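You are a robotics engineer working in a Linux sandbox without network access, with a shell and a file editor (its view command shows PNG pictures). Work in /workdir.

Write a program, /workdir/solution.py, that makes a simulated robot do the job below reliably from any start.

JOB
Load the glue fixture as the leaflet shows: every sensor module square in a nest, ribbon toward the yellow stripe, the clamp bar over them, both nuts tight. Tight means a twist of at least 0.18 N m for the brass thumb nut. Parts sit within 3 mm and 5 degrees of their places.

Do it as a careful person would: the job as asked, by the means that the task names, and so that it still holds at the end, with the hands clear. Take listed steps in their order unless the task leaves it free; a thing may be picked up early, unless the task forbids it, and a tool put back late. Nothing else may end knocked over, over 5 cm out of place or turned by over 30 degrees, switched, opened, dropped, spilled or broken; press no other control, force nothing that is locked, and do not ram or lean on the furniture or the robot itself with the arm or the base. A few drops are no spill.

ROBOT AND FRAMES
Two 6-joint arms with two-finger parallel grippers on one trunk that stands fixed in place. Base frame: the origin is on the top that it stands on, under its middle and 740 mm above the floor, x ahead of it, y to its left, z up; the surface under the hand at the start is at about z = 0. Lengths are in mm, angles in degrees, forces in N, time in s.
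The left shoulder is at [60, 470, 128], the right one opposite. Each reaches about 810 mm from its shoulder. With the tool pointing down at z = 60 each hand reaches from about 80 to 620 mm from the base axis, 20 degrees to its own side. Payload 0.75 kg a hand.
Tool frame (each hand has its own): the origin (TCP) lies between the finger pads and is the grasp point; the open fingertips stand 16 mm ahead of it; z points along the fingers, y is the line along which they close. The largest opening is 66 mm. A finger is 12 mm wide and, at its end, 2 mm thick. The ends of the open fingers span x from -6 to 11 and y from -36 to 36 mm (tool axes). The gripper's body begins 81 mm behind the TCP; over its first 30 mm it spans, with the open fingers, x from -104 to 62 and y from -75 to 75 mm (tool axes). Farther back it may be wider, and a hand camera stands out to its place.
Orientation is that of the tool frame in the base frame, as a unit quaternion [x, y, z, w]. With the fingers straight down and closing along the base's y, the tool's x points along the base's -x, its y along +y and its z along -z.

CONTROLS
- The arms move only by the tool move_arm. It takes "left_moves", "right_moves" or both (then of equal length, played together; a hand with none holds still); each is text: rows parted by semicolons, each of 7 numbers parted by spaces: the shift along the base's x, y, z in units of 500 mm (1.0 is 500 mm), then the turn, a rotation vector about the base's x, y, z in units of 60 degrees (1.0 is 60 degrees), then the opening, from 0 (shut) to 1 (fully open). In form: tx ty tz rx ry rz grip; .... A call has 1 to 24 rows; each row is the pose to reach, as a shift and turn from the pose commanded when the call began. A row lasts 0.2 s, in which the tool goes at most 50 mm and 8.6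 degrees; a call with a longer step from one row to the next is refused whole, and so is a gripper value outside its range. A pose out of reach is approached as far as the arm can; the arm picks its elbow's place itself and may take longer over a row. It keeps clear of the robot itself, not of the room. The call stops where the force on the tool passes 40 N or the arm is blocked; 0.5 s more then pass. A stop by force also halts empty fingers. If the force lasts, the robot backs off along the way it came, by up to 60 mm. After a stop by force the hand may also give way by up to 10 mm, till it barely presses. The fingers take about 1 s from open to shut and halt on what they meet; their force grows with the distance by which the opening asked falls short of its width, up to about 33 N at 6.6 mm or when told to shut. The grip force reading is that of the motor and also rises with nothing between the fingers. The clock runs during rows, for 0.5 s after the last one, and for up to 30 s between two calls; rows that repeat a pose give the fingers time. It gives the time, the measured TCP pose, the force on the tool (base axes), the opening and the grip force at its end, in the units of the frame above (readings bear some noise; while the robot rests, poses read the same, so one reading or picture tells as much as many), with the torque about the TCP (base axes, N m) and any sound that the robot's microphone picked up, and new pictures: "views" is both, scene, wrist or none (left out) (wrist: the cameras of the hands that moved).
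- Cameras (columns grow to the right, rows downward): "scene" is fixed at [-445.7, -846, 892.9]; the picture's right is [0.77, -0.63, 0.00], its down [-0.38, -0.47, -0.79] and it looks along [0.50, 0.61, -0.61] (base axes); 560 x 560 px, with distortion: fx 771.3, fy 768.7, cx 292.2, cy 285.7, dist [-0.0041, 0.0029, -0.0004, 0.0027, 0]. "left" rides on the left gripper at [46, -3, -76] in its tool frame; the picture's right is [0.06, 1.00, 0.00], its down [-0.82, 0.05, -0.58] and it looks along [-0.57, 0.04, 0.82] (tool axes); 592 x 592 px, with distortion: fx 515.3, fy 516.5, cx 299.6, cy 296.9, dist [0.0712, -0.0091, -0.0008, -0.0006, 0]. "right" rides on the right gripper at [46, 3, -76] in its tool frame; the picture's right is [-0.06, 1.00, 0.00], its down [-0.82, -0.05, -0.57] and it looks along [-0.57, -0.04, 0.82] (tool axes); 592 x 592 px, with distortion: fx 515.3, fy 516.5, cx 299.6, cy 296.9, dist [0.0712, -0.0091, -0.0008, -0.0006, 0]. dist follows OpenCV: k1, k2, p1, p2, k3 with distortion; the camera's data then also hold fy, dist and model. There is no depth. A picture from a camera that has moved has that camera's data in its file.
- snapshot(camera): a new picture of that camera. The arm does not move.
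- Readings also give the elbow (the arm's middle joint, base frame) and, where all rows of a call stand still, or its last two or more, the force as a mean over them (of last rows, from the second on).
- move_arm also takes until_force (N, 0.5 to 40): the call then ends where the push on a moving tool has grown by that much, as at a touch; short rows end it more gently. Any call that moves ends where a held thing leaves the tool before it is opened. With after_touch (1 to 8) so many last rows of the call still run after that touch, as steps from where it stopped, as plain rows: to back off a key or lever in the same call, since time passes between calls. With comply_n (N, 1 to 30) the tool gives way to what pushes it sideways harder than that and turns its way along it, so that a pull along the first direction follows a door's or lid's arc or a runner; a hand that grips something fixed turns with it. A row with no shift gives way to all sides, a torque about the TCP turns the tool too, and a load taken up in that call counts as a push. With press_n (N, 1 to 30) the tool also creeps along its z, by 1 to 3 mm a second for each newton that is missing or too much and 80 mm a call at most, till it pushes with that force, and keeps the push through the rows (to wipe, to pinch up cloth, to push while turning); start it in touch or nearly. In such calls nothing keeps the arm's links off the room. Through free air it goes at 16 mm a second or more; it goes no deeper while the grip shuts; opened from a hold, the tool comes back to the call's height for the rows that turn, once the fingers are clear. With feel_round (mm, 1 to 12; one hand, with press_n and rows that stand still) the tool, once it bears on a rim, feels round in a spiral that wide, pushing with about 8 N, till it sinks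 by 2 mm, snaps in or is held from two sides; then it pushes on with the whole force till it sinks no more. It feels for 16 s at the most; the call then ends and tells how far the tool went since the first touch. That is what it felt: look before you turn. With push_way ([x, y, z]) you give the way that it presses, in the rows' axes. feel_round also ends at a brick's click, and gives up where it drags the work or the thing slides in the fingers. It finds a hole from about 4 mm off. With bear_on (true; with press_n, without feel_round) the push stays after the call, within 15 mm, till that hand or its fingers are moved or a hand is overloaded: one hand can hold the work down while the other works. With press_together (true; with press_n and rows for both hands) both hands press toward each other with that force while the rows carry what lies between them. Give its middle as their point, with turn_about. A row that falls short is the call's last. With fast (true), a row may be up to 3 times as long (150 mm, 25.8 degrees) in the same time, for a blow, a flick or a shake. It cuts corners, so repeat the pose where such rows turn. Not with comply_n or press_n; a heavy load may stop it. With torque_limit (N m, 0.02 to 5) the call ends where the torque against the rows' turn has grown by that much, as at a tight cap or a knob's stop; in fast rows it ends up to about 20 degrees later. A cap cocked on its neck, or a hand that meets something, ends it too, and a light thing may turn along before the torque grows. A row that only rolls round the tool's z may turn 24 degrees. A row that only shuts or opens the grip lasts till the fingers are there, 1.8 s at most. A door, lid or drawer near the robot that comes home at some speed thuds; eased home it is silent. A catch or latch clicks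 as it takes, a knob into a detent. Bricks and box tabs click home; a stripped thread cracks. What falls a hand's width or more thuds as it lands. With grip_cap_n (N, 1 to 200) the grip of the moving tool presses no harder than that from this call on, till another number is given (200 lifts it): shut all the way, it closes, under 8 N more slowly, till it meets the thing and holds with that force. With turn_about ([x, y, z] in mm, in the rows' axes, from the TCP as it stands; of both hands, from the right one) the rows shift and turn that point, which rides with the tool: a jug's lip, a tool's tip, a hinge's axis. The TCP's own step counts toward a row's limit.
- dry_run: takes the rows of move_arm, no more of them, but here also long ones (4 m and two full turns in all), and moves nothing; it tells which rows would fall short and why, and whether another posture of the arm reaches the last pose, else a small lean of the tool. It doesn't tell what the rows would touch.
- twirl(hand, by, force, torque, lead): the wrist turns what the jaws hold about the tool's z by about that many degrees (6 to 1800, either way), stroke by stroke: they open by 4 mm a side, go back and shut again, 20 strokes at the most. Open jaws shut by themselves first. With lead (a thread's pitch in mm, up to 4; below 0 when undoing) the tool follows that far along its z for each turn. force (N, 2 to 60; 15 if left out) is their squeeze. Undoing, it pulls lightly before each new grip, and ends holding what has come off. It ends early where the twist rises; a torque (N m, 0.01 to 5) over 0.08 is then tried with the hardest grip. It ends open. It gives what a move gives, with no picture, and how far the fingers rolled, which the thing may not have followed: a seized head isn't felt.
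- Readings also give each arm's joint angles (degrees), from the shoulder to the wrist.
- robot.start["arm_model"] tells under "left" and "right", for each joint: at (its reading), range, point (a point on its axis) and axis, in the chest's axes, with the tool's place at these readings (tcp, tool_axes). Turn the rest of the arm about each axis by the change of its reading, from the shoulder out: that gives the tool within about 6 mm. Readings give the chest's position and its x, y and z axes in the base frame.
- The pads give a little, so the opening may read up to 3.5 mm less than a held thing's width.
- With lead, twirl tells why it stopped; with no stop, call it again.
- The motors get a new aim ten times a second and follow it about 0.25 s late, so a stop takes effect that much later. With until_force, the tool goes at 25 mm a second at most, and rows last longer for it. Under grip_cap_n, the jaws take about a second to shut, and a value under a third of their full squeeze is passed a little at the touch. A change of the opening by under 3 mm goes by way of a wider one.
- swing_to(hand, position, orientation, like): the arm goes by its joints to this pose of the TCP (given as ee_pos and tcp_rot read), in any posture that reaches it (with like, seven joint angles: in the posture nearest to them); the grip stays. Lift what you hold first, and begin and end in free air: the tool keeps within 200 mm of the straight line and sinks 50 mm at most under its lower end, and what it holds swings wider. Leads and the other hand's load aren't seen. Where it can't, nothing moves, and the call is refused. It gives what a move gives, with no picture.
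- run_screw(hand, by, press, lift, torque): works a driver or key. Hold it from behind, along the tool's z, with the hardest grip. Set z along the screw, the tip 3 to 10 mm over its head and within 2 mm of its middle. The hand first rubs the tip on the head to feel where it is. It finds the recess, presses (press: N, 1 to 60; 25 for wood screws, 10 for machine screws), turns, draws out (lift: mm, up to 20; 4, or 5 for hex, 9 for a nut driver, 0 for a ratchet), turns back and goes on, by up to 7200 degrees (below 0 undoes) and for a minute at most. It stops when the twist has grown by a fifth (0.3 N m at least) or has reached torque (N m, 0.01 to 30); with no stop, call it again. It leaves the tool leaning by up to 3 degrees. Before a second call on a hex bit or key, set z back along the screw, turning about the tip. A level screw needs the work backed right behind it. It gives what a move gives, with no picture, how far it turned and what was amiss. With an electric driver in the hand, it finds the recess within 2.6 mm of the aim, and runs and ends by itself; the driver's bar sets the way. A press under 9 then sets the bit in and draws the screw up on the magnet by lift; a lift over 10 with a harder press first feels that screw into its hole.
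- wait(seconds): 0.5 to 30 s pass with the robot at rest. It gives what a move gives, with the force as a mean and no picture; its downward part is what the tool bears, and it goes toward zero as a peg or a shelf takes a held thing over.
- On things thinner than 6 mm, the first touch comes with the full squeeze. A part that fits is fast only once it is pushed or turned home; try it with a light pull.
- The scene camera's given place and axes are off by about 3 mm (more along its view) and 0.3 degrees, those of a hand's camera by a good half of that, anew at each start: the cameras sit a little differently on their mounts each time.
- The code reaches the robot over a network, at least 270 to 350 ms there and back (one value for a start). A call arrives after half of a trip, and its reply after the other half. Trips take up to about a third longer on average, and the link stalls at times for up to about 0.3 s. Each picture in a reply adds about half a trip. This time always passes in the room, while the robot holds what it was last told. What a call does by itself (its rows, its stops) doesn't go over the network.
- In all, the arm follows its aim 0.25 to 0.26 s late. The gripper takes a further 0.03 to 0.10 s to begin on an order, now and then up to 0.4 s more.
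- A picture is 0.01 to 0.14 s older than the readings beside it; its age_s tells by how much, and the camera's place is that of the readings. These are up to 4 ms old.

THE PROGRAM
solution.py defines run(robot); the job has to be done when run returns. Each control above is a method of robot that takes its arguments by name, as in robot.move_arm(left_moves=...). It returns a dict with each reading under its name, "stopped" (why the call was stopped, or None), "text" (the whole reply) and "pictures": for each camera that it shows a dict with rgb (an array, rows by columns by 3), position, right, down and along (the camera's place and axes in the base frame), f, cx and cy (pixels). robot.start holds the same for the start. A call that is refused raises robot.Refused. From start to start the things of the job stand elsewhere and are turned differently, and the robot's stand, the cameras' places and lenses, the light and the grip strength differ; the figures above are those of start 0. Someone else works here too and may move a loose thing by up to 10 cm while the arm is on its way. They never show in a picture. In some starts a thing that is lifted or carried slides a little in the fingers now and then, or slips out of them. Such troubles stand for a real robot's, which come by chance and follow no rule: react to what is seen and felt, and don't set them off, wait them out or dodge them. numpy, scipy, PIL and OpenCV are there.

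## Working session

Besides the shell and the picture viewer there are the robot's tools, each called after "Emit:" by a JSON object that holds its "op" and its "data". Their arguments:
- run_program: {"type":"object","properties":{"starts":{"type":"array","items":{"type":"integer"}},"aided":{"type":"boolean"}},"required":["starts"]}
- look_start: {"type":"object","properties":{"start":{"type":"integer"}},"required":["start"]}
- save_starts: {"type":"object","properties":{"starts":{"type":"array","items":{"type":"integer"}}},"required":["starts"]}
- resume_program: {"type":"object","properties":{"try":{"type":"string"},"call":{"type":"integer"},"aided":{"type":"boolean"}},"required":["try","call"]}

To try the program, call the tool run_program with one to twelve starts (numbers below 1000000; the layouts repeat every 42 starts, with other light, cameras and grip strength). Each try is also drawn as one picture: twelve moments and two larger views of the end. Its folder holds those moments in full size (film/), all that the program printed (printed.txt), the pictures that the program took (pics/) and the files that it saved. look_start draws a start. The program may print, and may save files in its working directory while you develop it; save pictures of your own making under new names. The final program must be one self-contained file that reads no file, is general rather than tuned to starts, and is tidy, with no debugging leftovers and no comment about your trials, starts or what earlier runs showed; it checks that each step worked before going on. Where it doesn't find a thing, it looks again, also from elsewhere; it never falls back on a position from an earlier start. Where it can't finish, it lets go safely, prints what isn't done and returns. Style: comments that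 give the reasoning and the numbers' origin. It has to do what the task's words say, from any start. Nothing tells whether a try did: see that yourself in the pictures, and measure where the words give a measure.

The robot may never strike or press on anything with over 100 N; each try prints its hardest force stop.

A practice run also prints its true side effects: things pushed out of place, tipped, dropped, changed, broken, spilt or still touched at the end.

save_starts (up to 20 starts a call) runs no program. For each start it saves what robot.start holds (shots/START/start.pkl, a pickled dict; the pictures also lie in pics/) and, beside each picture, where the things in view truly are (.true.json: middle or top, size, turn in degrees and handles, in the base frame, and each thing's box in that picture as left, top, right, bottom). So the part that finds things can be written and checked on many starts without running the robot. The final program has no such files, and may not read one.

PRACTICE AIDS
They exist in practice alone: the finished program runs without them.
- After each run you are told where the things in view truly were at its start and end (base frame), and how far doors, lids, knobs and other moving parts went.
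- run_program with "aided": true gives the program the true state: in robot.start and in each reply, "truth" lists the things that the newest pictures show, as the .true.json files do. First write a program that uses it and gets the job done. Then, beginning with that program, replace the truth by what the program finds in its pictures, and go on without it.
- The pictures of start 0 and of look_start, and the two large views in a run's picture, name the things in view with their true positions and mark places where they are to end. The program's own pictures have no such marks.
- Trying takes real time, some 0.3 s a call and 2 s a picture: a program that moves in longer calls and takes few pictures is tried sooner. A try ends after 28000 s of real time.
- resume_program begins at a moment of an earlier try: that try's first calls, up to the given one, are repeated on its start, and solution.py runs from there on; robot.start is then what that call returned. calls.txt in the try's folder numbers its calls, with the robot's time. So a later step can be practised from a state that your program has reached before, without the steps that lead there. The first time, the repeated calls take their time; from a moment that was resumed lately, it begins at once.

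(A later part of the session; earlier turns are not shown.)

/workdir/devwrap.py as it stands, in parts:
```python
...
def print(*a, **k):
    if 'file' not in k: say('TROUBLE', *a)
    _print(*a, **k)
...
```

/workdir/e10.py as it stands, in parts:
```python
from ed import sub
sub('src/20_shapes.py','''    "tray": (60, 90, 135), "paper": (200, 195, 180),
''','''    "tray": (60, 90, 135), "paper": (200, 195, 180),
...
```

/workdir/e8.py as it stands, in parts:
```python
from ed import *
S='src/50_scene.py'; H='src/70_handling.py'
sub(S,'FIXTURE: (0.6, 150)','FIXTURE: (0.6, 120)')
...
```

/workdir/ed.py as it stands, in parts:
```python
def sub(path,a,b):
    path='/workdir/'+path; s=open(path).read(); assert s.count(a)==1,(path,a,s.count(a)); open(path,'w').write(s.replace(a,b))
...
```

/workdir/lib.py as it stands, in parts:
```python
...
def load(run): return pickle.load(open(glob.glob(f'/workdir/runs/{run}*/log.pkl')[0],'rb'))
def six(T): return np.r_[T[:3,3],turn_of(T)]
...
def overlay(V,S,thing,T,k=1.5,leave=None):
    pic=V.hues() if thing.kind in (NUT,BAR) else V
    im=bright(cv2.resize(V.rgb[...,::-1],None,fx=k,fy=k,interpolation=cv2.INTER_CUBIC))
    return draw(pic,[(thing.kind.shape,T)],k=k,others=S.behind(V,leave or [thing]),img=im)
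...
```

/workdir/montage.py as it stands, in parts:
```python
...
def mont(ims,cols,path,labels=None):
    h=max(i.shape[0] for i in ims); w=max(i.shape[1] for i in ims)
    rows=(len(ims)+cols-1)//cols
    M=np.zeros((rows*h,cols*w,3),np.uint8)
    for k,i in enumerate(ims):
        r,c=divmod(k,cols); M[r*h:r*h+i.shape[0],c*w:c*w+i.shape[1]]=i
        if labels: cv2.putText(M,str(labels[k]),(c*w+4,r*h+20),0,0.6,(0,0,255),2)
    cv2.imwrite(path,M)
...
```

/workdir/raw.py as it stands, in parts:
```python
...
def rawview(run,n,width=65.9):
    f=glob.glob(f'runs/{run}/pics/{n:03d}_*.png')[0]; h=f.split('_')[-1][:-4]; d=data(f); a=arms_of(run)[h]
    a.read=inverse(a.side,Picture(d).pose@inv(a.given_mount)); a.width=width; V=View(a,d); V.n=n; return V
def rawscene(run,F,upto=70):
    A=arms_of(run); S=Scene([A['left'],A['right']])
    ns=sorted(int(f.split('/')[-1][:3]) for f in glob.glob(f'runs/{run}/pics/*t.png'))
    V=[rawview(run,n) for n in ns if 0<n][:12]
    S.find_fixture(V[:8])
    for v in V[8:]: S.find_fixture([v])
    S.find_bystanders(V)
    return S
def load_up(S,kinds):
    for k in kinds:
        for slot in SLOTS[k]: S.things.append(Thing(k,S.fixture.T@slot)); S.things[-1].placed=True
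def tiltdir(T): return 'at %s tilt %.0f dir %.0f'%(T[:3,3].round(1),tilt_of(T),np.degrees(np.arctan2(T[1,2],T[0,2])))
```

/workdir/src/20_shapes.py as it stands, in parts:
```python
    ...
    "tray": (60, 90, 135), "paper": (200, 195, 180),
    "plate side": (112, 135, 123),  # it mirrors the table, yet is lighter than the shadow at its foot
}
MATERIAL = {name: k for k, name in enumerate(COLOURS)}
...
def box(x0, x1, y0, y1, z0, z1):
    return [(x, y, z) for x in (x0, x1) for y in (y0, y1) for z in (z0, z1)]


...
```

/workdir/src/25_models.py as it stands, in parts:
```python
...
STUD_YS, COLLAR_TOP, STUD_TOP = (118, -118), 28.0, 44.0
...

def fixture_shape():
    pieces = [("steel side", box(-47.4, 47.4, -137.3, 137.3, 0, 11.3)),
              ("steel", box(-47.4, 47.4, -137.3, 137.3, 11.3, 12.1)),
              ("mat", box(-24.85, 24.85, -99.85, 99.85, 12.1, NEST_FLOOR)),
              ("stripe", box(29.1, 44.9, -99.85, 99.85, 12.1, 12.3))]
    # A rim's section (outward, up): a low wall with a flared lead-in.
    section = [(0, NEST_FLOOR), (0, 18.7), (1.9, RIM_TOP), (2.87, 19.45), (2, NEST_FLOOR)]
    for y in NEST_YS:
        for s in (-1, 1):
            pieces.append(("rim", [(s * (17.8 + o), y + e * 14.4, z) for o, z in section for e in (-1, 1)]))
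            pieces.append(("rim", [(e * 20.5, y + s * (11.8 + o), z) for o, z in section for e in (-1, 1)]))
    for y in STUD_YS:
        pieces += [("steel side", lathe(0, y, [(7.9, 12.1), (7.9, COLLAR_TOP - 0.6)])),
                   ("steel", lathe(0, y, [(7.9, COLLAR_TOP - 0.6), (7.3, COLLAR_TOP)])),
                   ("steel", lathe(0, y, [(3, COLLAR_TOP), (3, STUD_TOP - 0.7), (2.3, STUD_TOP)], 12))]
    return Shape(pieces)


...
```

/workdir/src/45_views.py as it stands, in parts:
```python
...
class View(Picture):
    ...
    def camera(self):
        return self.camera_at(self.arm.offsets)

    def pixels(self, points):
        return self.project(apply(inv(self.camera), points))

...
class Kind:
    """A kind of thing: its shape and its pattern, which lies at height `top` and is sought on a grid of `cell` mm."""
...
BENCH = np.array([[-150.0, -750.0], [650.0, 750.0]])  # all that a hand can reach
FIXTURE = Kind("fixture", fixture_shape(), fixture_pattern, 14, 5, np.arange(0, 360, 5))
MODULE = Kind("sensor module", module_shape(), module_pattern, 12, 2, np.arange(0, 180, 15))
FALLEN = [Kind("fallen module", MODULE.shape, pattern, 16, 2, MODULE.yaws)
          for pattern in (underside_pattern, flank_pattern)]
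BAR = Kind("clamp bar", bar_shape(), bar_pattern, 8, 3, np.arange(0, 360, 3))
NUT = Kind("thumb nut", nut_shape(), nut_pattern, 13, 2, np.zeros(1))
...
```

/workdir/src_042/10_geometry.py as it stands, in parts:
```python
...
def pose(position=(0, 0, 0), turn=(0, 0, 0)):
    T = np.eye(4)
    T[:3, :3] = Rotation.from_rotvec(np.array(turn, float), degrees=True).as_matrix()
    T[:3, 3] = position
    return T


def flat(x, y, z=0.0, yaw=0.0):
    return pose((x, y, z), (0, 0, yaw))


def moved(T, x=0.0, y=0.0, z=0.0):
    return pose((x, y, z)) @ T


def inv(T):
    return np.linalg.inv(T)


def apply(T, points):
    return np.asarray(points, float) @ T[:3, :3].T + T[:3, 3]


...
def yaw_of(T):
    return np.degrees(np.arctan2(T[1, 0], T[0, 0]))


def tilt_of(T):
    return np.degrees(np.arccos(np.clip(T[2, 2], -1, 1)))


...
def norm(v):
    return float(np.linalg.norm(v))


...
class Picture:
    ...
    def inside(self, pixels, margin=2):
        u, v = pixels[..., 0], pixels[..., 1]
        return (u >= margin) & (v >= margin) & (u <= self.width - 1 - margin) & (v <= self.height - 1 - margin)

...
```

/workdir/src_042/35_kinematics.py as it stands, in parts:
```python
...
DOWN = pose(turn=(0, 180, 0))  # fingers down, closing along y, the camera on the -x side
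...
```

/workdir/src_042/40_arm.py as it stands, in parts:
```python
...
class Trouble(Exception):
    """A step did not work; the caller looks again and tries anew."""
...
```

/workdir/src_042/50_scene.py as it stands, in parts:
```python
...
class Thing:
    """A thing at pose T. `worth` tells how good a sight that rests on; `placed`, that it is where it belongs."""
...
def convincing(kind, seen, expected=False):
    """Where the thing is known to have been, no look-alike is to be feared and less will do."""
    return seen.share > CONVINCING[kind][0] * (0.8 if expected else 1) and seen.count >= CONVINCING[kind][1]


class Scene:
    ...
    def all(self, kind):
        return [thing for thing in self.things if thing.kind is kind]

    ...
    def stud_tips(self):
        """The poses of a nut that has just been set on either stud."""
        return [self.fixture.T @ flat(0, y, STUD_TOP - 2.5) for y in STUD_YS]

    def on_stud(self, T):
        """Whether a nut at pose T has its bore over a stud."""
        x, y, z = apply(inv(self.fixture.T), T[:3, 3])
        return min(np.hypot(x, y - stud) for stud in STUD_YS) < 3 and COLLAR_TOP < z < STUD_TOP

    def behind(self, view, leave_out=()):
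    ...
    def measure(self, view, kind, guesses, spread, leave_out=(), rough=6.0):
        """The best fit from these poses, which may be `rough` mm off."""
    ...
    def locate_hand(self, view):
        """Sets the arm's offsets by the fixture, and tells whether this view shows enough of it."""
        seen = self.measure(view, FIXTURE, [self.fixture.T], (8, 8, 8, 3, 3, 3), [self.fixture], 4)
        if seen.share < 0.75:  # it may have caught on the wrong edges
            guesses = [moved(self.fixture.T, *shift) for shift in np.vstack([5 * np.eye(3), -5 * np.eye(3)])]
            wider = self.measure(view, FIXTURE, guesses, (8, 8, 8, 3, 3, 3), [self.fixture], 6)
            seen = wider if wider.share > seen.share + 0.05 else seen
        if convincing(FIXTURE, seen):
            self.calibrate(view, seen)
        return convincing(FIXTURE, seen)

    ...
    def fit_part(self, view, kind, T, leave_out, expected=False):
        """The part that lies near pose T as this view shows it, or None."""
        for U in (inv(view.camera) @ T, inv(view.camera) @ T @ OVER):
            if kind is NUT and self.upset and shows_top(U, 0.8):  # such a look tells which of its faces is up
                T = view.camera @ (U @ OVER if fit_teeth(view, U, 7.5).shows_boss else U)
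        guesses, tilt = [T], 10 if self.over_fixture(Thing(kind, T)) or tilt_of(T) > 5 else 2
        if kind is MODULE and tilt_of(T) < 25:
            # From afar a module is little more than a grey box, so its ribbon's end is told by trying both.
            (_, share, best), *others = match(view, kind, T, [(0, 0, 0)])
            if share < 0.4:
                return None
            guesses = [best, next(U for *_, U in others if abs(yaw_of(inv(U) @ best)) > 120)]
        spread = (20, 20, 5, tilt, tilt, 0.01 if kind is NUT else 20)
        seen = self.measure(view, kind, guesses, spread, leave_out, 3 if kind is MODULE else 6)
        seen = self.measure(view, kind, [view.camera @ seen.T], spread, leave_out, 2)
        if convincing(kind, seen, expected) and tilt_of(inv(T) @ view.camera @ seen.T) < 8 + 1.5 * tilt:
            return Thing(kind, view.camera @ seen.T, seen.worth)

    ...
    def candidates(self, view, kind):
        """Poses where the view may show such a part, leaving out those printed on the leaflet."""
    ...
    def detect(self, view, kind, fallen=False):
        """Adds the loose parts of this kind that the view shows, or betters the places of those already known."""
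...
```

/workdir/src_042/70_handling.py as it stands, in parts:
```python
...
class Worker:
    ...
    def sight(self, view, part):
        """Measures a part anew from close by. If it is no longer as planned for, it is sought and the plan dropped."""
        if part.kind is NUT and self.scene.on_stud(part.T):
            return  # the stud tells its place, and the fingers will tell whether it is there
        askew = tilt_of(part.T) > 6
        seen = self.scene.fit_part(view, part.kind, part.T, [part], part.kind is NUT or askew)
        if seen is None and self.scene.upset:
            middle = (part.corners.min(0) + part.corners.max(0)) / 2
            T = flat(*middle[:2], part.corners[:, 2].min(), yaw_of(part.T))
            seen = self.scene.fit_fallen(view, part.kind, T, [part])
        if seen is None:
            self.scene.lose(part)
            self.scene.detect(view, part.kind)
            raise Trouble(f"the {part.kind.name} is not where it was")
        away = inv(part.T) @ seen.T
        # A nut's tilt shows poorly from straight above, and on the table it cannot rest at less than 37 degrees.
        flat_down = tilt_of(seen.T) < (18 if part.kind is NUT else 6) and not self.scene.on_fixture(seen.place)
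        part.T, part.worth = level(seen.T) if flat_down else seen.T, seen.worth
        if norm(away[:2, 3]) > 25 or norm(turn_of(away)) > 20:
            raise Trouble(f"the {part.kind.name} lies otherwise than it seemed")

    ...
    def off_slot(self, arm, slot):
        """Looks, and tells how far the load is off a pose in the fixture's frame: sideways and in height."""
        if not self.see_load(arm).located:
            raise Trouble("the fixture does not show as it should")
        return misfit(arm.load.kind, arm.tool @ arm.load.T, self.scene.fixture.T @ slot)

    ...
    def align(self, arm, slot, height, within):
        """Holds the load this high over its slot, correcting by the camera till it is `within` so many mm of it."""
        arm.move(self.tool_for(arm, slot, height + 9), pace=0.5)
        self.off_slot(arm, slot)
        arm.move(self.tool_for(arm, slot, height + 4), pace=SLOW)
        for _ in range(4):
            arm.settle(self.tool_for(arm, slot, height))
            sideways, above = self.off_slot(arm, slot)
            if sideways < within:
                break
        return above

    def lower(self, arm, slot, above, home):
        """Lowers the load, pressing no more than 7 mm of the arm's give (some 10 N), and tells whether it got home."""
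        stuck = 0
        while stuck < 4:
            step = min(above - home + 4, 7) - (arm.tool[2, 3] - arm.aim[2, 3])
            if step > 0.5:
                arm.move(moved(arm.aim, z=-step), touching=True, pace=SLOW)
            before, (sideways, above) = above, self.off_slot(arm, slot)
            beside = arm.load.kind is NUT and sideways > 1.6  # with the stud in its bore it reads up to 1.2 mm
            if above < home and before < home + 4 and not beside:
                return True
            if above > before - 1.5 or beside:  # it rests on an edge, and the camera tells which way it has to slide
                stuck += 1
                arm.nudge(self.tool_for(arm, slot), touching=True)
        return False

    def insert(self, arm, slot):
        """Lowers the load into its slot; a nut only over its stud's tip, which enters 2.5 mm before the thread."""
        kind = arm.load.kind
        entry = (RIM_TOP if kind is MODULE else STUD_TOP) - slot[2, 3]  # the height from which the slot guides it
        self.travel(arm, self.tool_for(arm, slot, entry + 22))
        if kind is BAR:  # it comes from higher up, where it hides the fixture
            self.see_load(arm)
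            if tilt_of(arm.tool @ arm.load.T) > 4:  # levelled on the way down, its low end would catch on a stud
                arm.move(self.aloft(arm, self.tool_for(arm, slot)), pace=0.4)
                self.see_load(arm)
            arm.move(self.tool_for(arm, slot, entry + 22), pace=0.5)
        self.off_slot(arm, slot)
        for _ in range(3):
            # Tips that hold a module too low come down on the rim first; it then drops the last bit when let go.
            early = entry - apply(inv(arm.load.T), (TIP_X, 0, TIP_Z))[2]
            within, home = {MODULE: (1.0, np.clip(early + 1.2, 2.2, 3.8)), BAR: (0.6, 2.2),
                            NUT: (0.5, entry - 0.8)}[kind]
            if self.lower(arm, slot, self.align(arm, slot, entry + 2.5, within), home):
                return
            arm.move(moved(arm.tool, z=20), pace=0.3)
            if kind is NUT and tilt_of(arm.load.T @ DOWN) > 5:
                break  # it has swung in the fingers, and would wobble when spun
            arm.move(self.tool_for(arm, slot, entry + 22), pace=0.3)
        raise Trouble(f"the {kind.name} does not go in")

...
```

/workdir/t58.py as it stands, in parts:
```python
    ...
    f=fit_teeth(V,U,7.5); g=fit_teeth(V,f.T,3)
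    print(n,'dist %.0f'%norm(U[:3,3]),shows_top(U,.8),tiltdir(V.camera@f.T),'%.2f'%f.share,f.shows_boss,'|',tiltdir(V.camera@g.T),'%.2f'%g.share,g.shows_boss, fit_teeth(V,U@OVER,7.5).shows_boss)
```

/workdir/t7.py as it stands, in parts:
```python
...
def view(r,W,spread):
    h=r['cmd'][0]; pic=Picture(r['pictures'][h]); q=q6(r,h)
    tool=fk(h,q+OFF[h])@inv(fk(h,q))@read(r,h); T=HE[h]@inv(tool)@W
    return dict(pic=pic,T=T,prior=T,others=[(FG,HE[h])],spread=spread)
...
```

```bash
cd /workdir && cat > e11.py <<'E'
from ed import sub
p='src/25_models.py'
sub(p,'''def fixture_shape():
    pieces = [("steel side", box(''','''def fixture_shape(side="steel side"):
    pieces = [(side, box(''')
sub('src/20_shapes.py','''    "plate side": (112, 135, 123),  # it mirrors the table, yet is lighter than the shadow at its foot
''','''    "plate end": (112, 135, 123),  # it mirrors the table, yet is lighter than the shadow at its foot
''')
p='src/45_views.py'
sub(p,'''fixture_pattern, 14, 5, np.arange(0, 360, 5))
''','''fixture_pattern, 14, 5, np.arange(0, 360, 5))
# From over a stud the plate's end shows two like edges, 2.5 mm apart. A fit that knew only one might take the other.
FIXTURE_END = Kind("fixture's end", fixture_shape("plate end"))
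''')
p='src/50_scene.py'
sub(p,'''    def on_stud(self, T):
        """Whether a nut at pose T has its bore over a stud."""
        x, y, z = apply(inv(self.fixture.T), T[:3, 3])
        return min(np.hypot(x, y - stud) for stud in STUD_YS) < 3 and COLLAR_TOP < z < STUD_TOP
''','''    def off_stud(self, T):
        """How far a pose is to the side of the nearer stud."""
        return min(norm((T - U)[:2, 3]) for U in self.stud_tips())

    def on_stud(self, T):
        """Whether a nut at pose T has its bore over a stud."""
        return self.off_stud(T) < 3 and COLLAR_TOP < T[2, 3] < STUD_TOP
''')
sub(p,'''        seen = self.measure(view, FIXTURE, [self.fixture.T], (8, 8, 8, 3, 3, 3), [self.fixture], 4)
        if seen.share < 0.75:  # it may have caught on the wrong edges
            guesses = [moved(self.fixture.T, *shift) for shift in np.vstack([5 * np.eye(3), -5 * np.eye(3)])]
            wider = self.measure(view, FIXTURE, guesses, (8, 8, 8, 3, 3, 3), [self.fixture], 6)
''','''        kind = FIXTURE_END if self.off_stud(view.arm.tool) < 30 else FIXTURE
        seen = self.measure(view, kind, [self.fixture.T], (8, 8, 8, 3, 3, 3), [self.fixture], 4)
        if seen.share < 0.8:  # it may have caught on the wrong edges
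            shifts = np.vstack([5 * np.eye(3), (0, 2.5, 0)])
            guesses = [self.fixture.T @ pose(shift) for shift in (*shifts, *-shifts)]
            wider = self.measure(view, kind, guesses, (8, 8, 8, 3, 3, 3), [self.fixture], 6)
''')
sub(p,'''        if convincing(kind, seen, expected) and tilt_of(inv(T) @ view.camera @ seen.T) < 8 + 1.5 * tilt:
''','''        most = 23 if tilt > 2 or kind is NUT else 11  # a nut may lean on the tray's edge, and its teeth show that
        if convincing(kind, seen, expected) and tilt_of(inv(T) @ view.camera @ seen.T) < most:
''')
p='src/70_handling.py'
sub(p,'''        away = inv(part.T) @ seen.T
        # A nut's tilt shows poorly from straight above, and on the table it cannot rest at less than 37 degrees.
''','''        if part.kind is NUT:  # it is round, so its turn is taken to be the one planned for
            seen.T = seen.T @ flat(0, 0, 0, -yaw_of(inv(part.T) @ seen.T))
        away = inv(part.T) @ seen.T
        # A nut's tilt shows poorly from straight above, and on the bare table it cannot rest at less than 37 degrees.
''')
sub(p,'''sideways > 1.6  # with the stud in its bore it reads up to 1.2 mm''','''sideways > 2.3  # with the stud in its bore it reads up to 2 mm''')
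sub(p,'''        self.off_slot(arm, slot)
        for _ in range(3):
            # Tips''','''        self.off_slot(arm, slot)
        for _ in range(3):
            if kind is NUT and tilt_of(arm.load.T @ DOWN) > 6:
                raise Trouble("the thumb nut sits askew in the fingers, and would wobble when spun")
            # Tips''')
sub(p,'''            if kind is NUT and tilt_of(arm.load.T @ DOWN) > 5:
                break  # it has swung in the fingers, and would wobble when spun
''','')
E
python e11.py; sed -i 's/a.width=width; V=View/a.width=width; a.tool=forward(a.side,a.read+a.offsets); V=View/' raw.py
cat > t67.py <<'E'
from raw import *
run='045_start230'; S=rawscene(run,None); load_up(S,(MODULE,BAR)); S.upset=True
print(six(S.fixture.T)); F=S.fixture.T
true=F@pose((32,98,25),(0,90,0))@pose((0,0,-7.5))
ims=[]
for n in (361,364,366,371,373,376,380,386,388,396,410,422,424,426,428,680,684):
    V=rawview(run,n); ok=S.locate_hand(V); ok=S.locate_hand(V); F=S.fixture.T; true=F@pose((32,98,25),(0,90,0))@pose((0,0,-7.5))
    px=V.pixels(true[:3,3])
    if not V.inside(px): continue
    seen=S.measure(V,NUT,[true],(20,20,5,10,10,.01),[],3)
    c=[(inv(F)@T)[:3,3].round() for T in S.candidates(V,NUT) if norm((T-true)[:2,3])<40]
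    print(n,ok,'dist %.0f'%norm((V.camera-true)[:3,3]),'fit from truth %.2f/%d'%(seen.share,seen.count),six(inv(true)@V.camera@seen.T),'cands',c)
    for fallen in (False,True):
        S.detect(V,NUT,fallen); print('     ',fallen,[tiltdir(inv(F)@t.T)+' w%.1f'%t.worth for t in S.all(NUT) if norm((t.T-true)[:2,3])<60]); S.things=[t for t in S.things if t.kind is not NUT]
    im=overlay(V,S,Thing(NUT,true),seen.T,4); im=cv2.getRectSubPix(im,(400,400),tuple(px*4)); cv2.putText(im,str(n),(5,20),0,.6,(0,0,255),2); ims.append(im)
mont(ims,4,'m.png')
E
python t67.py
```

```text
[206.72 -49.21   0.     0.     0.    -0.2 ]
361 True dist 324 fit from truth 0.83/30 [-0.21 -0.25  0.04 -0.89  0.31 -0.  ] cands [array([34., 95., 12.]), array([30., 74., 12.]), array([ 36., 114.,  12.])]
      False []
      True ['at [33.6 97.6 12.7] tilt 15 dir -164 w3.1']
364 True dist 315 fit from truth 0.77/27 [-2.31 -1.64 -0.58  0.25 -0.12 -0.  ] cands [array([ 33., 101.,  12.]), array([31., 62., 12.]), array([29., 81., 12.]), array([ 42., 118.,  12.])]
      False []
      True []
366 True dist 400 fit from truth 0.79/26 [-1.47 -1.03 -0.15  0.68 -0.32  0.  ] cands [array([33., 99., 12.]), array([31., 64., 12.]), array([15., 69., 36.]), array([43., 81., 12.])]
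      False []
      True []
371 True dist 154 fit from truth 0.68/55 [-2.25 -0.85  1.79 -2.19 -4.15  0.01] cands [array([35., 98., 12.]), array([45., 65., 12.]), array([21., 77., 32.]), array([48., 83., 12.]), array([31., 91., 34.]), array([31., 63., 34.]), array([ 33., 116.,  12.])]
      False []
      True []
373 True dist 302 fit from truth 0.81/34 [ 4.07 -1.14  1.08 -0.61 -0.01  0.  ] cands [array([33., 95., 12.]), array([19., 86., 36.]), array([43., 75., 12.])]
      False []
      True []
376 True dist 377 fit from truth 0.57/23 [ 0.42 -0.13 -0.06  0.7   3.    0.  ] cands [array([34., 96., 12.]), array([40., 77., 12.]), array([13., 71., 27.]), array([16., 90., 36.])]
      False []
      True []
380 True dist 215 fit from truth 0.55/34 [ 0.51  0.01  0.18 -0.44 -0.49 -0.  ] cands [array([33., 96., 12.]), array([41., 77., 12.]), array([15., 73., 27.]), array([18., 91., 36.]), array([ 35., 115.,  12.])]
      False []
      True []
386 True dist 491 fit from truth 0.85/22 [ 0.85 -0.55  0.45 -0.86 -0.78  0.  ] cands [array([33., 94., 12.]), array([31., 69., 12.]), array([ 36., 114.,  12.]), array([10., 90., 36.])]
      False []
      True []
388 True dist 513 fit from truth 0.52/16 [-1.85  0.35 -0.51 -1.34 -0.42  0.  ] cands [array([35., 97., 12.]), array([41., 75., 12.]), array([14., 86., 27.])]
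      False []
      True []
410 True dist 475 fit from truth 0.58/21 [ 1.94 -0.59 -0.06  1.   -0.84  0.  ] cands [array([36., 96., 12.]), array([13., 73., 27.]), array([45., 79., 12.])]
      False []
      True []
424 True dist 503 fit from truth 0.56/18 [-0.95 -0.96  0.08 -0.62  0.46  0.  ] cands [array([29., 98., 12.]), array([39., 64., 12.]), array([13., 70., 27.]), array([45., 84., 12.])]
      False []
      True []
680 True dist 155 fit from truth 0.82/46 [-2.44  1.34 -1.09  0.13  0.38 -0.  ] cands [array([ -1., 121.,  44.]), array([33., 87., 12.]), array([29., 67., 12.]), array([ 39., 105.,  12.]), array([ -3., 103.,  36.])]
      False ['at [  0.  118.   41.5] tilt 0 dir 0 w14.7']
      True ['at [  0.  118.   41.5] tilt 0 dir 0 w14.7']
684 True dist 494 fit from truth 0.85/22 [ 2.19 -0.88  0.78 -1.02 -0.86  0.  ] cands [array([ -1., 120.,  44.]), array([32., 89., 12.]), array([ 42., 106.,  12.]), array([14., 80., 32.]), array([44., 71., 12.]), array([  3., 131.,  12.])]
      False ['at [  0.  118.   41.5] tilt 0 dir 0 w4.9']
      True ['at [  0.  118.   41.5] tilt 0 dir 0 w4.9']
```

View /workdir/m.png

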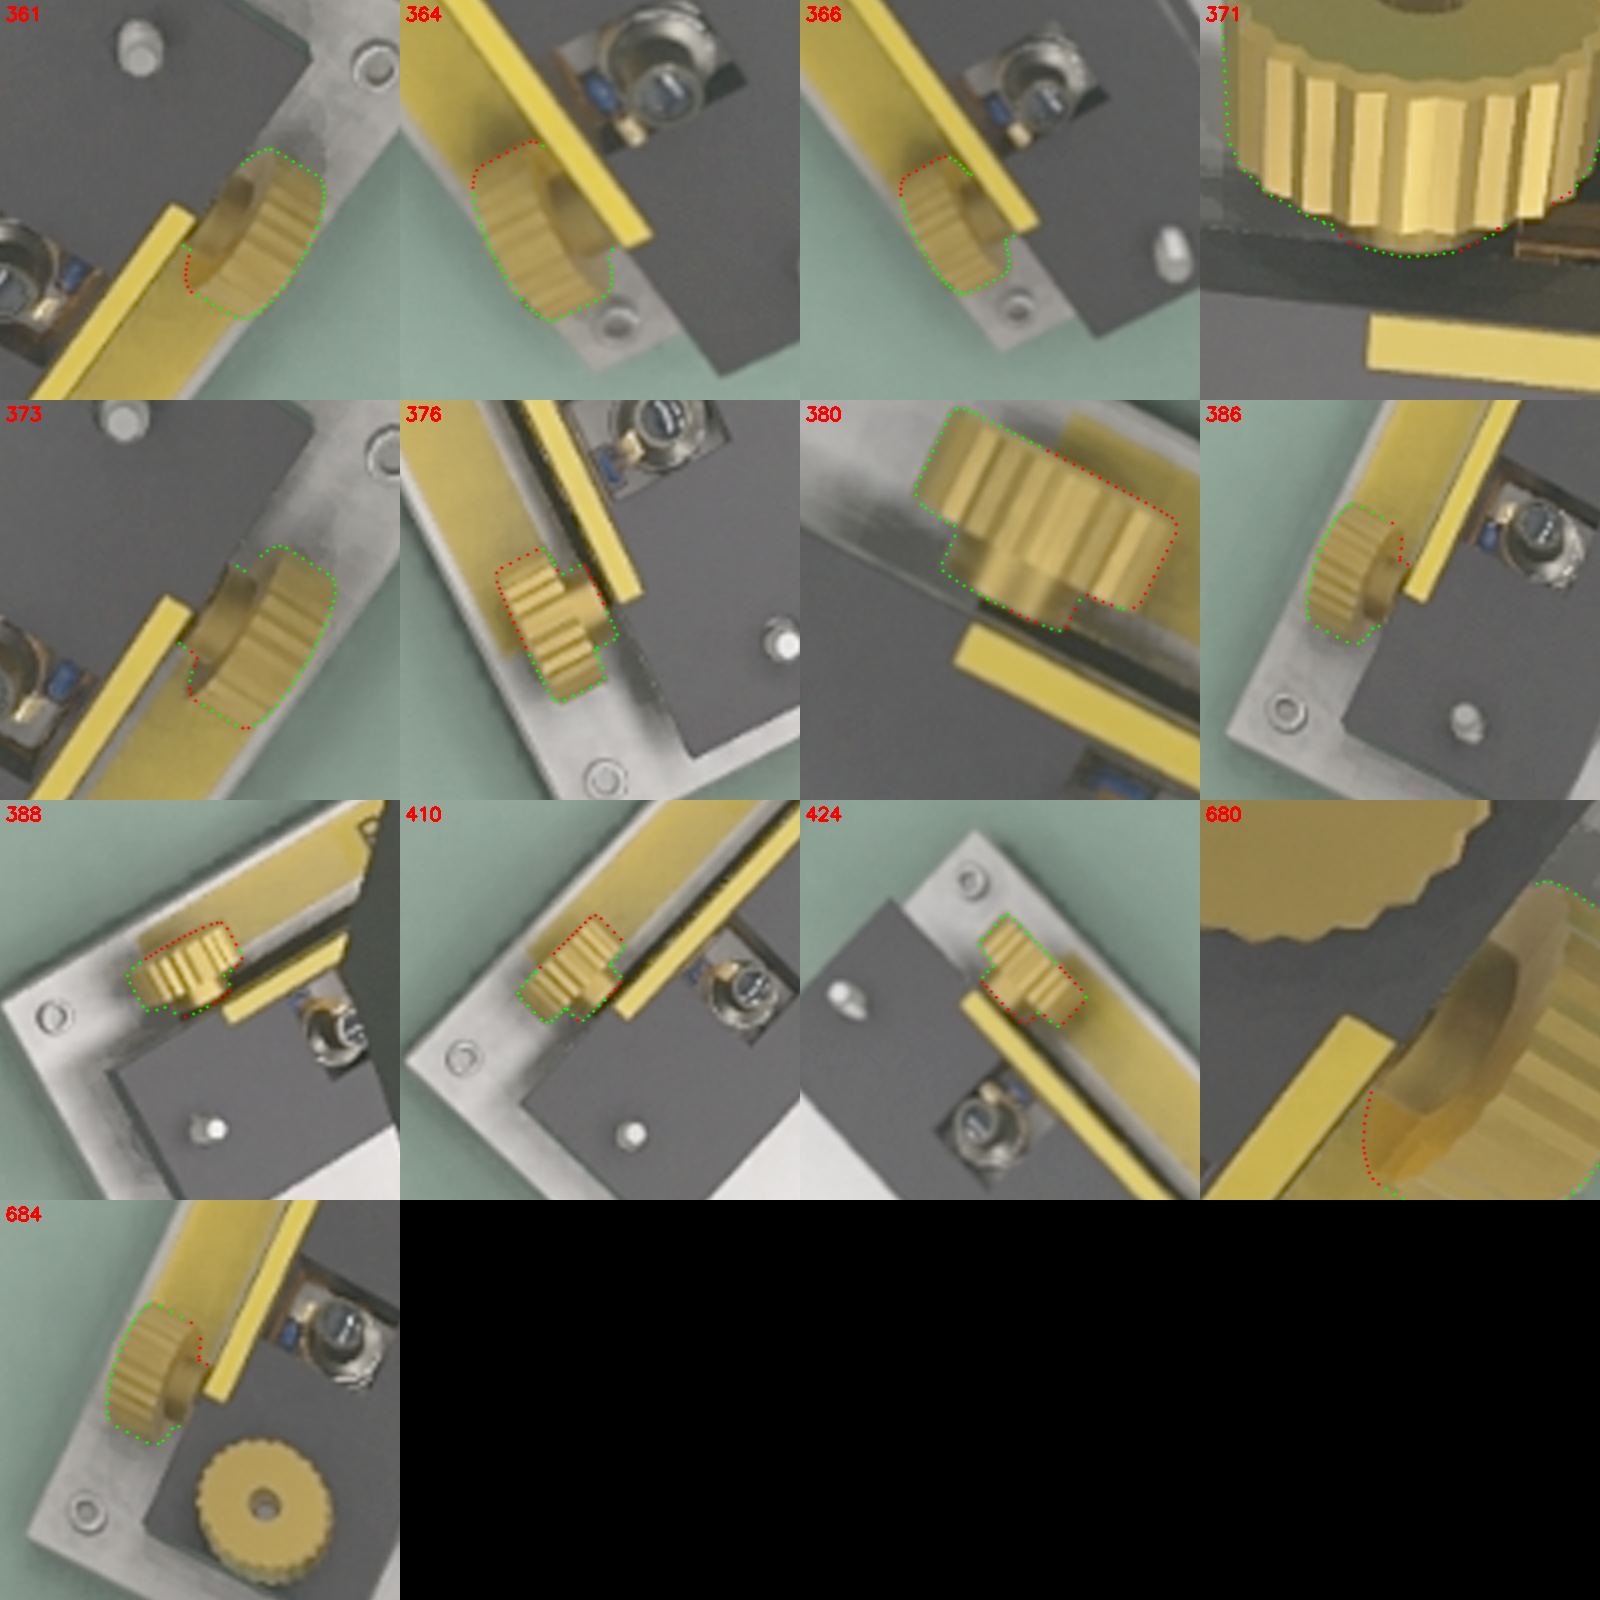

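```bash
cd /workdir && wc -l src/*.py && ls && cat mk.sh && cat src/45_views.py
```

```text
   112 src/10_geometry.py
    84 src/20_shapes.py
    93 src/25_models.py
   172 src/30_fitting.py
    68 src/35_kinematics.py
   234 src/40_arm.py
   194 src/45_views.py
   254 src/50_scene.py
   245 src/60_planning.py
   319 src/70_handling.py
   216 src/80_job.py
    12 src/90_run.py
  2003 total
a.txt
b.txt
cal009.pkl
dev.py
devwrap.py
dropper.py
dryB.pkl
e1.py
e10.py
e11.py
e2.py
e3.py
e4.py
e5.py
e6.py
e7.py
e8.py
e9.py
ed.py
ev.sh
exp_dyn.py
exp_fric.py
exp_survey.py
gb.pkl
inject.py
kin_dev.py
lagdata.pkl
leaner.py
lib.py
lint.py
m.png
m2.png
m3.png
mk.sh
mkres.py
models_dev.py
montage.py
mp.py
nutfits.pkl
p.sh
pics
plan.py
probe.py
probe2.py
probe_head.py
raw.py
res.py
resume_state.py
runs
shots
show.sh
skipmod.py
solution.py
src
src_016
src_021
src_022
src_034
src_037
src_039
src_041
src_042
start0
stats.py
t1.py
t10.py
t11.py
t12.py
t13.py
t14.py
t15.py
t16.py
t17.py
t18.py
t2.py
t20.py
t21.py
t22.py
t23.py
t24.py
t25.py
t26.py
t27.py
t28.py
t29.py
t3.py
t30.py
t31.py
t32.py
t33.py
t34.py
t35.py
t36.py
t37.py
t38.py
t39.py
t4.py
t40.py
t41.py
t42.py
t43.py
t44.py
t45.py
t46.py
t47.py
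t48.py
t49.py
t5.py
t50.py
t51.py
t52.py
t53.py
t54.py
t55.py
t56.py
t57.py
t58.py
t59.py
t6.py
t60.py
t61.py
t62.py
t63.py
t64.py
t65.py
t66.py
t67.py
t7.py
t8.py
t9.py
tmp.png
#!/bin/bash
cd /workdir; cat src/[1-9]*.py devwrap.py "$@" > solution.py; python -c "import ast;ast.parse(open('solution.py').read())"; python -m pyflakes solution.py 2>/dev/null | head


# ---------------------------------------------------------------- finding things by their colours
LIGHT, DARK, YELLOW, BLUE, GREEN, DEEP_GREEN = range(6)


def ramp(x, zero, one):
    return np.clip((x - zero) / (one - zero), 0, 1)


class View(Picture):
    """A hand camera's picture. Its place follows the arm's offsets, also those found after it was taken."""

    def __init__(self, arm, data):
        super().__init__(data)
        self.arm, self.read = arm, arm.read
        self.fingers = (finger_shape(arm.width), inv(arm.mount))
        # The green bench top gives the white balance. Its excess of green is the same in warm and in cold light.
        r, g, b = np.moveaxis(np.log(self.image + 4), 2, 0)
        bench = (np.abs(2 * g - r - b - 0.39) < 0.13) & (np.abs(r - b) < 0.45) & (g > np.log(60))
        if bench.mean() > 0.08:
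            arm.bench = np.median(self.image[bench], axis=0)
        r, g, b = np.moveaxis(np.log(self.image * (COLOURS["table"] / arm.bench) + 4), 2, 0)
        level = np.exp((r + g + b) / 3) / np.mean(COLOURS["table"])
        yellow, blue = ramp(r - b, 0.15, 0.35) * ramp(level, 0.35, 0.5), ramp(b - r, 0.3, 0.45)
        dark = ramp(level, 0.85, 0.65) * np.maximum(ramp(g - r, 0.2, 0.12), ramp(level, 0.55, 0.4))
        green = ramp(g - r, 0.1, 0.18) * (1 - blue) * (1 - dark)
        light = ramp(level, 0.75, 0.95) * (1 - np.maximum(np.maximum(yellow, blue), green))
        kinds = light, dark * (1 - yellow) * (1 - blue), yellow, blue, green, ramp(g - np.maximum(r, b), 0.25, 0.4)
        self.kinds = [(255 * kind).astype(np.uint8) for kind in kinds]
        grid = np.stack(np.meshgrid(np.arange(2, self.width, 4), np.arange(2, self.height, 4)), -1)
        covered = np.isfinite(cast([self.fingers], self.rays(grid))[0]).reshape(grid.shape[:2])
        covered = cv2.dilate(covered.astype(np.uint8), np.ones((3, 3)))
        self.clear = 1 - cv2.resize(covered, (self.width, self.height)).astype(np.float32)

    def hues(self):
        """This view with its hues stressed over its brightness, which misleads where brass glints or a shadow falls."""
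        def stressed(colours):
            logs = np.log(colours + 6)
            return 2 * logs - 1.55 * logs.mean(-1, keepdims=True) + 2.5

        view = copy.copy(self)
        view.image = np.exp(stressed(self.image * (COLOURS["table"] / self.arm.bench))).astype(np.float32)
        view.palette = stressed(np.exp(self.palette))
        return view

    def camera_at(self, offsets):
        return forward(self.arm.side, self.read + offsets) @ self.arm.mount

    @property
    def camera(self):
        return self.camera_at(self.arm.offsets)

    def pixels(self, points):
        return self.project(apply(inv(self.camera), points))

    def on_table(self, pixels):
        """The x and y at which the rays of these pixels meet the table."""
        eye, rays = self.camera[:3, 3], self.rays(pixels) @ self.camera[:3, :3].T
        return eye[:2] - eye[2] * rays[:, :2] / np.minimum(rays[:, 2:], -1e-3)

    def from_above(self, corner, size, cell, z):
        """The kinds of colour and the visible part of a level patch at height z, as maps indexed [x, y]."""
        x, y = np.meshgrid(*(corner[k] + cell * np.arange(size[k]) for k in (0, 1)), indexing="ij")
        pixels = self.pixels(np.dstack([x, y, np.full_like(x, z)]))
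        seen = self.sample(pixels, self.clear) * self.inside(pixels).astype(np.float32)
        return np.dstack([self.sample(pixels, kind) * seen / 255 for kind in self.kinds]), seen


def rect(x, y, half_x, half_y, middle_x=0):
    return (np.abs(x - middle_x) < half_x) & (np.abs(y) < half_y)


# A pattern lists regions of a thing's top view as (kind of colour, whether it should be there, region).
def fixture_pattern(x, y):
    return [(LIGHT, True, rect(x, y, 46, 136) & ~rect(x, y, 38, 101, 12)), (DARK, True, rect(x, y, 24, 99)),
            (YELLOW, True, rect(x, y, 8, 99, 37)), (LIGHT, False, rect(x, y, 62, 152) & ~rect(x, y, 51, 141))]


def module_pattern(x, y):
    lens = np.hypot(x, y) < 8
    return [(LIGHT, True, rect(x, y, 16, 10) & ~lens), (DARK, True, lens),
            (LIGHT, False, rect(x, y, 24, 18) & ~rect(x, y, 18, 12))]


def flank_pattern(x, y):
    """A module that lies on its side shows its housing as a light strip."""
    return [(LIGHT, True, rect(x, y, 14, 3)), (LIGHT, False, rect(x, y, 26, 16) & ~rect(x, y, 19, 8))]


def underside_pattern(x, y):
    """A module that lies on its head shows its circuit board."""
    return [(DEEP_GREEN, True, rect(x, y, 13, 6)), (DEEP_GREEN, False, rect(x, y, 26, 19) & ~rect(x, y, 20, 13))]


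def bar_pattern(x, y):
    return [(DARK, True, rect(x, y, 22, 129) & ~rect(x, y, 16, 100, 9)), (YELLOW, True, rect(x, y, 3, 100, 20.3)),
            (DARK, False, rect(x, y, 36, 143) & ~rect(x, y, 27, 134))]


def nut_pattern(x, y):
    r = np.hypot(x, y)
    return [(YELLOW, True, (r > 4) & (r < 12)), (YELLOW, False, (r > 17) & (r < 22))]


def tray_pattern(x, y):
    return [(BLUE, True, rect(x, y, 43, 98)), (BLUE, False, rect(x, y, 58, 113) & ~rect(x, y, 47, 102))]


def leaflet_pattern(x, y):
    """Only the foot of the card, since its upper part lies elsewhere in each view."""
    return [(LIGHT, True, rect(x, y, 15, 205, 17)), (GREEN, True, rect(x, y, 15, 205, -17)),
            (GREEN, True, rect(x, y, 12, 240, 10) & (np.abs(y) > 214))]


class Kind:
    """A kind of thing: its shape and its pattern, which lies at height `top` and is sought on a grid of `cell` mm."""

    def __init__(self, name, shape, pattern=None, top=0, cell=5, yaws=()):
        self.name, self.shape, self.top, self.cell, self.yaws = name, shape, top, cell, yaws
        self.radius = np.hypot(*shape.corners[:, :2].T).max()
        self.low, self.high = shape.corners.min(0), shape.corners.max(0)
        line = cell * np.arange(-(self.radius + 20) // cell + 1, (self.radius + 20) // cell + 1)
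        x, y = np.meshgrid(line, line, indexing="ij")
        self.masks = [[(kind, there, (mask / mask.sum()).astype(np.float32))
                       for kind, there, mask in pattern(x * c + y * s, y * c - x * s)]
                      for c, s in zip(np.cos(np.radians(yaws)), np.sin(np.radians(yaws)))]

    def lying(self, T, tip):
        """The pose of such a thing at the place of T, but tipped by this turn, its lowest corner at that height."""
        corners = apply(pose(turn=tip), self.shape.corners)
        return T @ pose(np.r_[-(corners.min(0) + corners.max(0))[:2] / 2, -corners[:, 2].min()], tip)

    def spot(self, views, most, least=0.1):
        """The poses on the table in which the pattern matches best, the best first."""
        corners = np.vstack([view.on_table([(u, v) for u in (0, view.width) for v in (0, view.height)])
                             for view in views])
        low, high = np.clip((corners.min(0) - self.radius / 2, corners.max(0) + self.radius / 2), *BENCH)
        size = ((high - low) // self.cell).astype(int) + 1
        kinds, seen = map(sum, zip(*(view.from_above(low, size, self.cell, self.top) for view in views)))
        kinds, seen = kinds / np.maximum(seen, 1e-3)[..., None], np.minimum(seen, 1)
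        best, yaw = np.zeros((2, *seen.shape))
        for angle, regions in zip(self.yaws, self.masks):
            # What no view shows counts as a poor match, but not as a contradiction.
            score = np.prod([0.3 + cv2.filter2D(((kinds[..., kind] if there else 1 - kinds[..., kind]) - 0.3) * seen,
                                                -1, mask, borderType=cv2.BORDER_CONSTANT)
                             for kind, there, mask in regions], axis=0)
            best, yaw = np.maximum(score, best), np.where(score > best, angle, yaw)
        found = []
        while len(found) < most and best.max() > least:
            i, j = np.unravel_index(best.argmax(), best.shape)
            found.append(flat(*(low + self.cell * np.array([i, j])), 0, yaw[i, j]))
            cv2.circle(best, (int(j), int(i)), int(max(20, self.radius / 2) / self.cell), 0, -1)
        return found


BENCH = np.array([[-150.0, -750.0], [650.0, 750.0]])  # all that a hand can reach
FIXTURE = Kind("fixture", fixture_shape(), fixture_pattern, 14, 5, np.arange(0, 360, 5))
# From over a stud the plate's end shows two like edges, 2.5 mm apart. A fit that knew only one might take the other.
FIXTURE_END = Kind("fixture's end", fixture_shape("plate end"))
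MODULE = Kind("sensor module", module_shape(), module_pattern, 12, 2, np.arange(0, 180, 15))
FALLEN = [Kind("fallen module", MODULE.shape, pattern, 16, 2, MODULE.yaws)
          for pattern in (underside_pattern, flank_pattern)]
BAR = Kind("clamp bar", bar_shape(), bar_pattern, 8, 3, np.arange(0, 360, 3))
NUT = Kind("thumb nut", nut_shape(), nut_pattern, 13, 2, np.zeros(1))
TRAY = Kind("tray", Shape([("tray", box(-45, 45, -100, 100, 0, 8))]), tray_pattern, 8, 3, np.arange(0, 180, 3))
LEAFLET = Kind("leaflet", leaflet_shape(), leaflet_pattern, 0, 4, np.arange(-90, 90, 2))
STAND = Kind("robot's stand", stand_shape())

# How much each kind of colour (light, dark, yellow, blue, green, deep green) speaks for a module's or nut's material.
EVIDENCE = np.zeros((len(COLOURS) + 1, 6), np.float32)
EVIDENCE[[MATERIAL[name] for name in ("housing", "lens", "board", "plug", "brass")]] = [
    (1, -0.3, -1, -1, -1, 0), (-0.7, 0.7, 0, -1, -1, 0), (-0.7, 0.2, 0, -1, 0.2, 0.5), (0, 0, 0, 4, 0, 0),
    (-0.7, -0.3, 1, -1, -1, 0)]


def match(view, kind, T, tips, slide=12, half=34):
    """Draws a part near T as this view would show it, tipped and turned every way, and slides each drawing to match.

    Returns (evidence, share of the evidence possible, pose), the best first.
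    """
    middle, z = T[:2, 3], T[2, 3] + kind.top
    kinds, _ = view.from_above(middle - half - slide, [2 * (half + slide) + 1] * 2, 1, z)
    x, y = np.meshgrid(*(m + np.arange(-half, half + 1) for m in middle), indexing="ij")
    eye = inv(view.camera)
    rays = unit(apply(eye, np.c_[x.ravel(), y.ravel(), np.full(x.size, z)]))
    found = []
    for U in (kind.lying(level(T) @ flat(0, 0, 0, yaw), tip) for tip in tips for yaw in range(0, 360, 10)):
        piece = kind.shape.cast(eye @ U, rays)[1].reshape(x.shape)
        drawn = EVIDENCE[np.where(piece < 0, -1, kind.shape.material[piece])]
        score = sum(cv2.matchTemplate(kinds[..., k].copy(), drawn[..., k].copy(), cv2.TM_CCORR) for k in range(6))
        shift = np.array(np.unravel_index(score.argmax(), score.shape)) - slide
        found.append((score.max(), score.max() / max(drawn.max(2).sum(), 1), moved(U, *shift)))
    return sorted(found, key=lambda entry: -entry[0])
```

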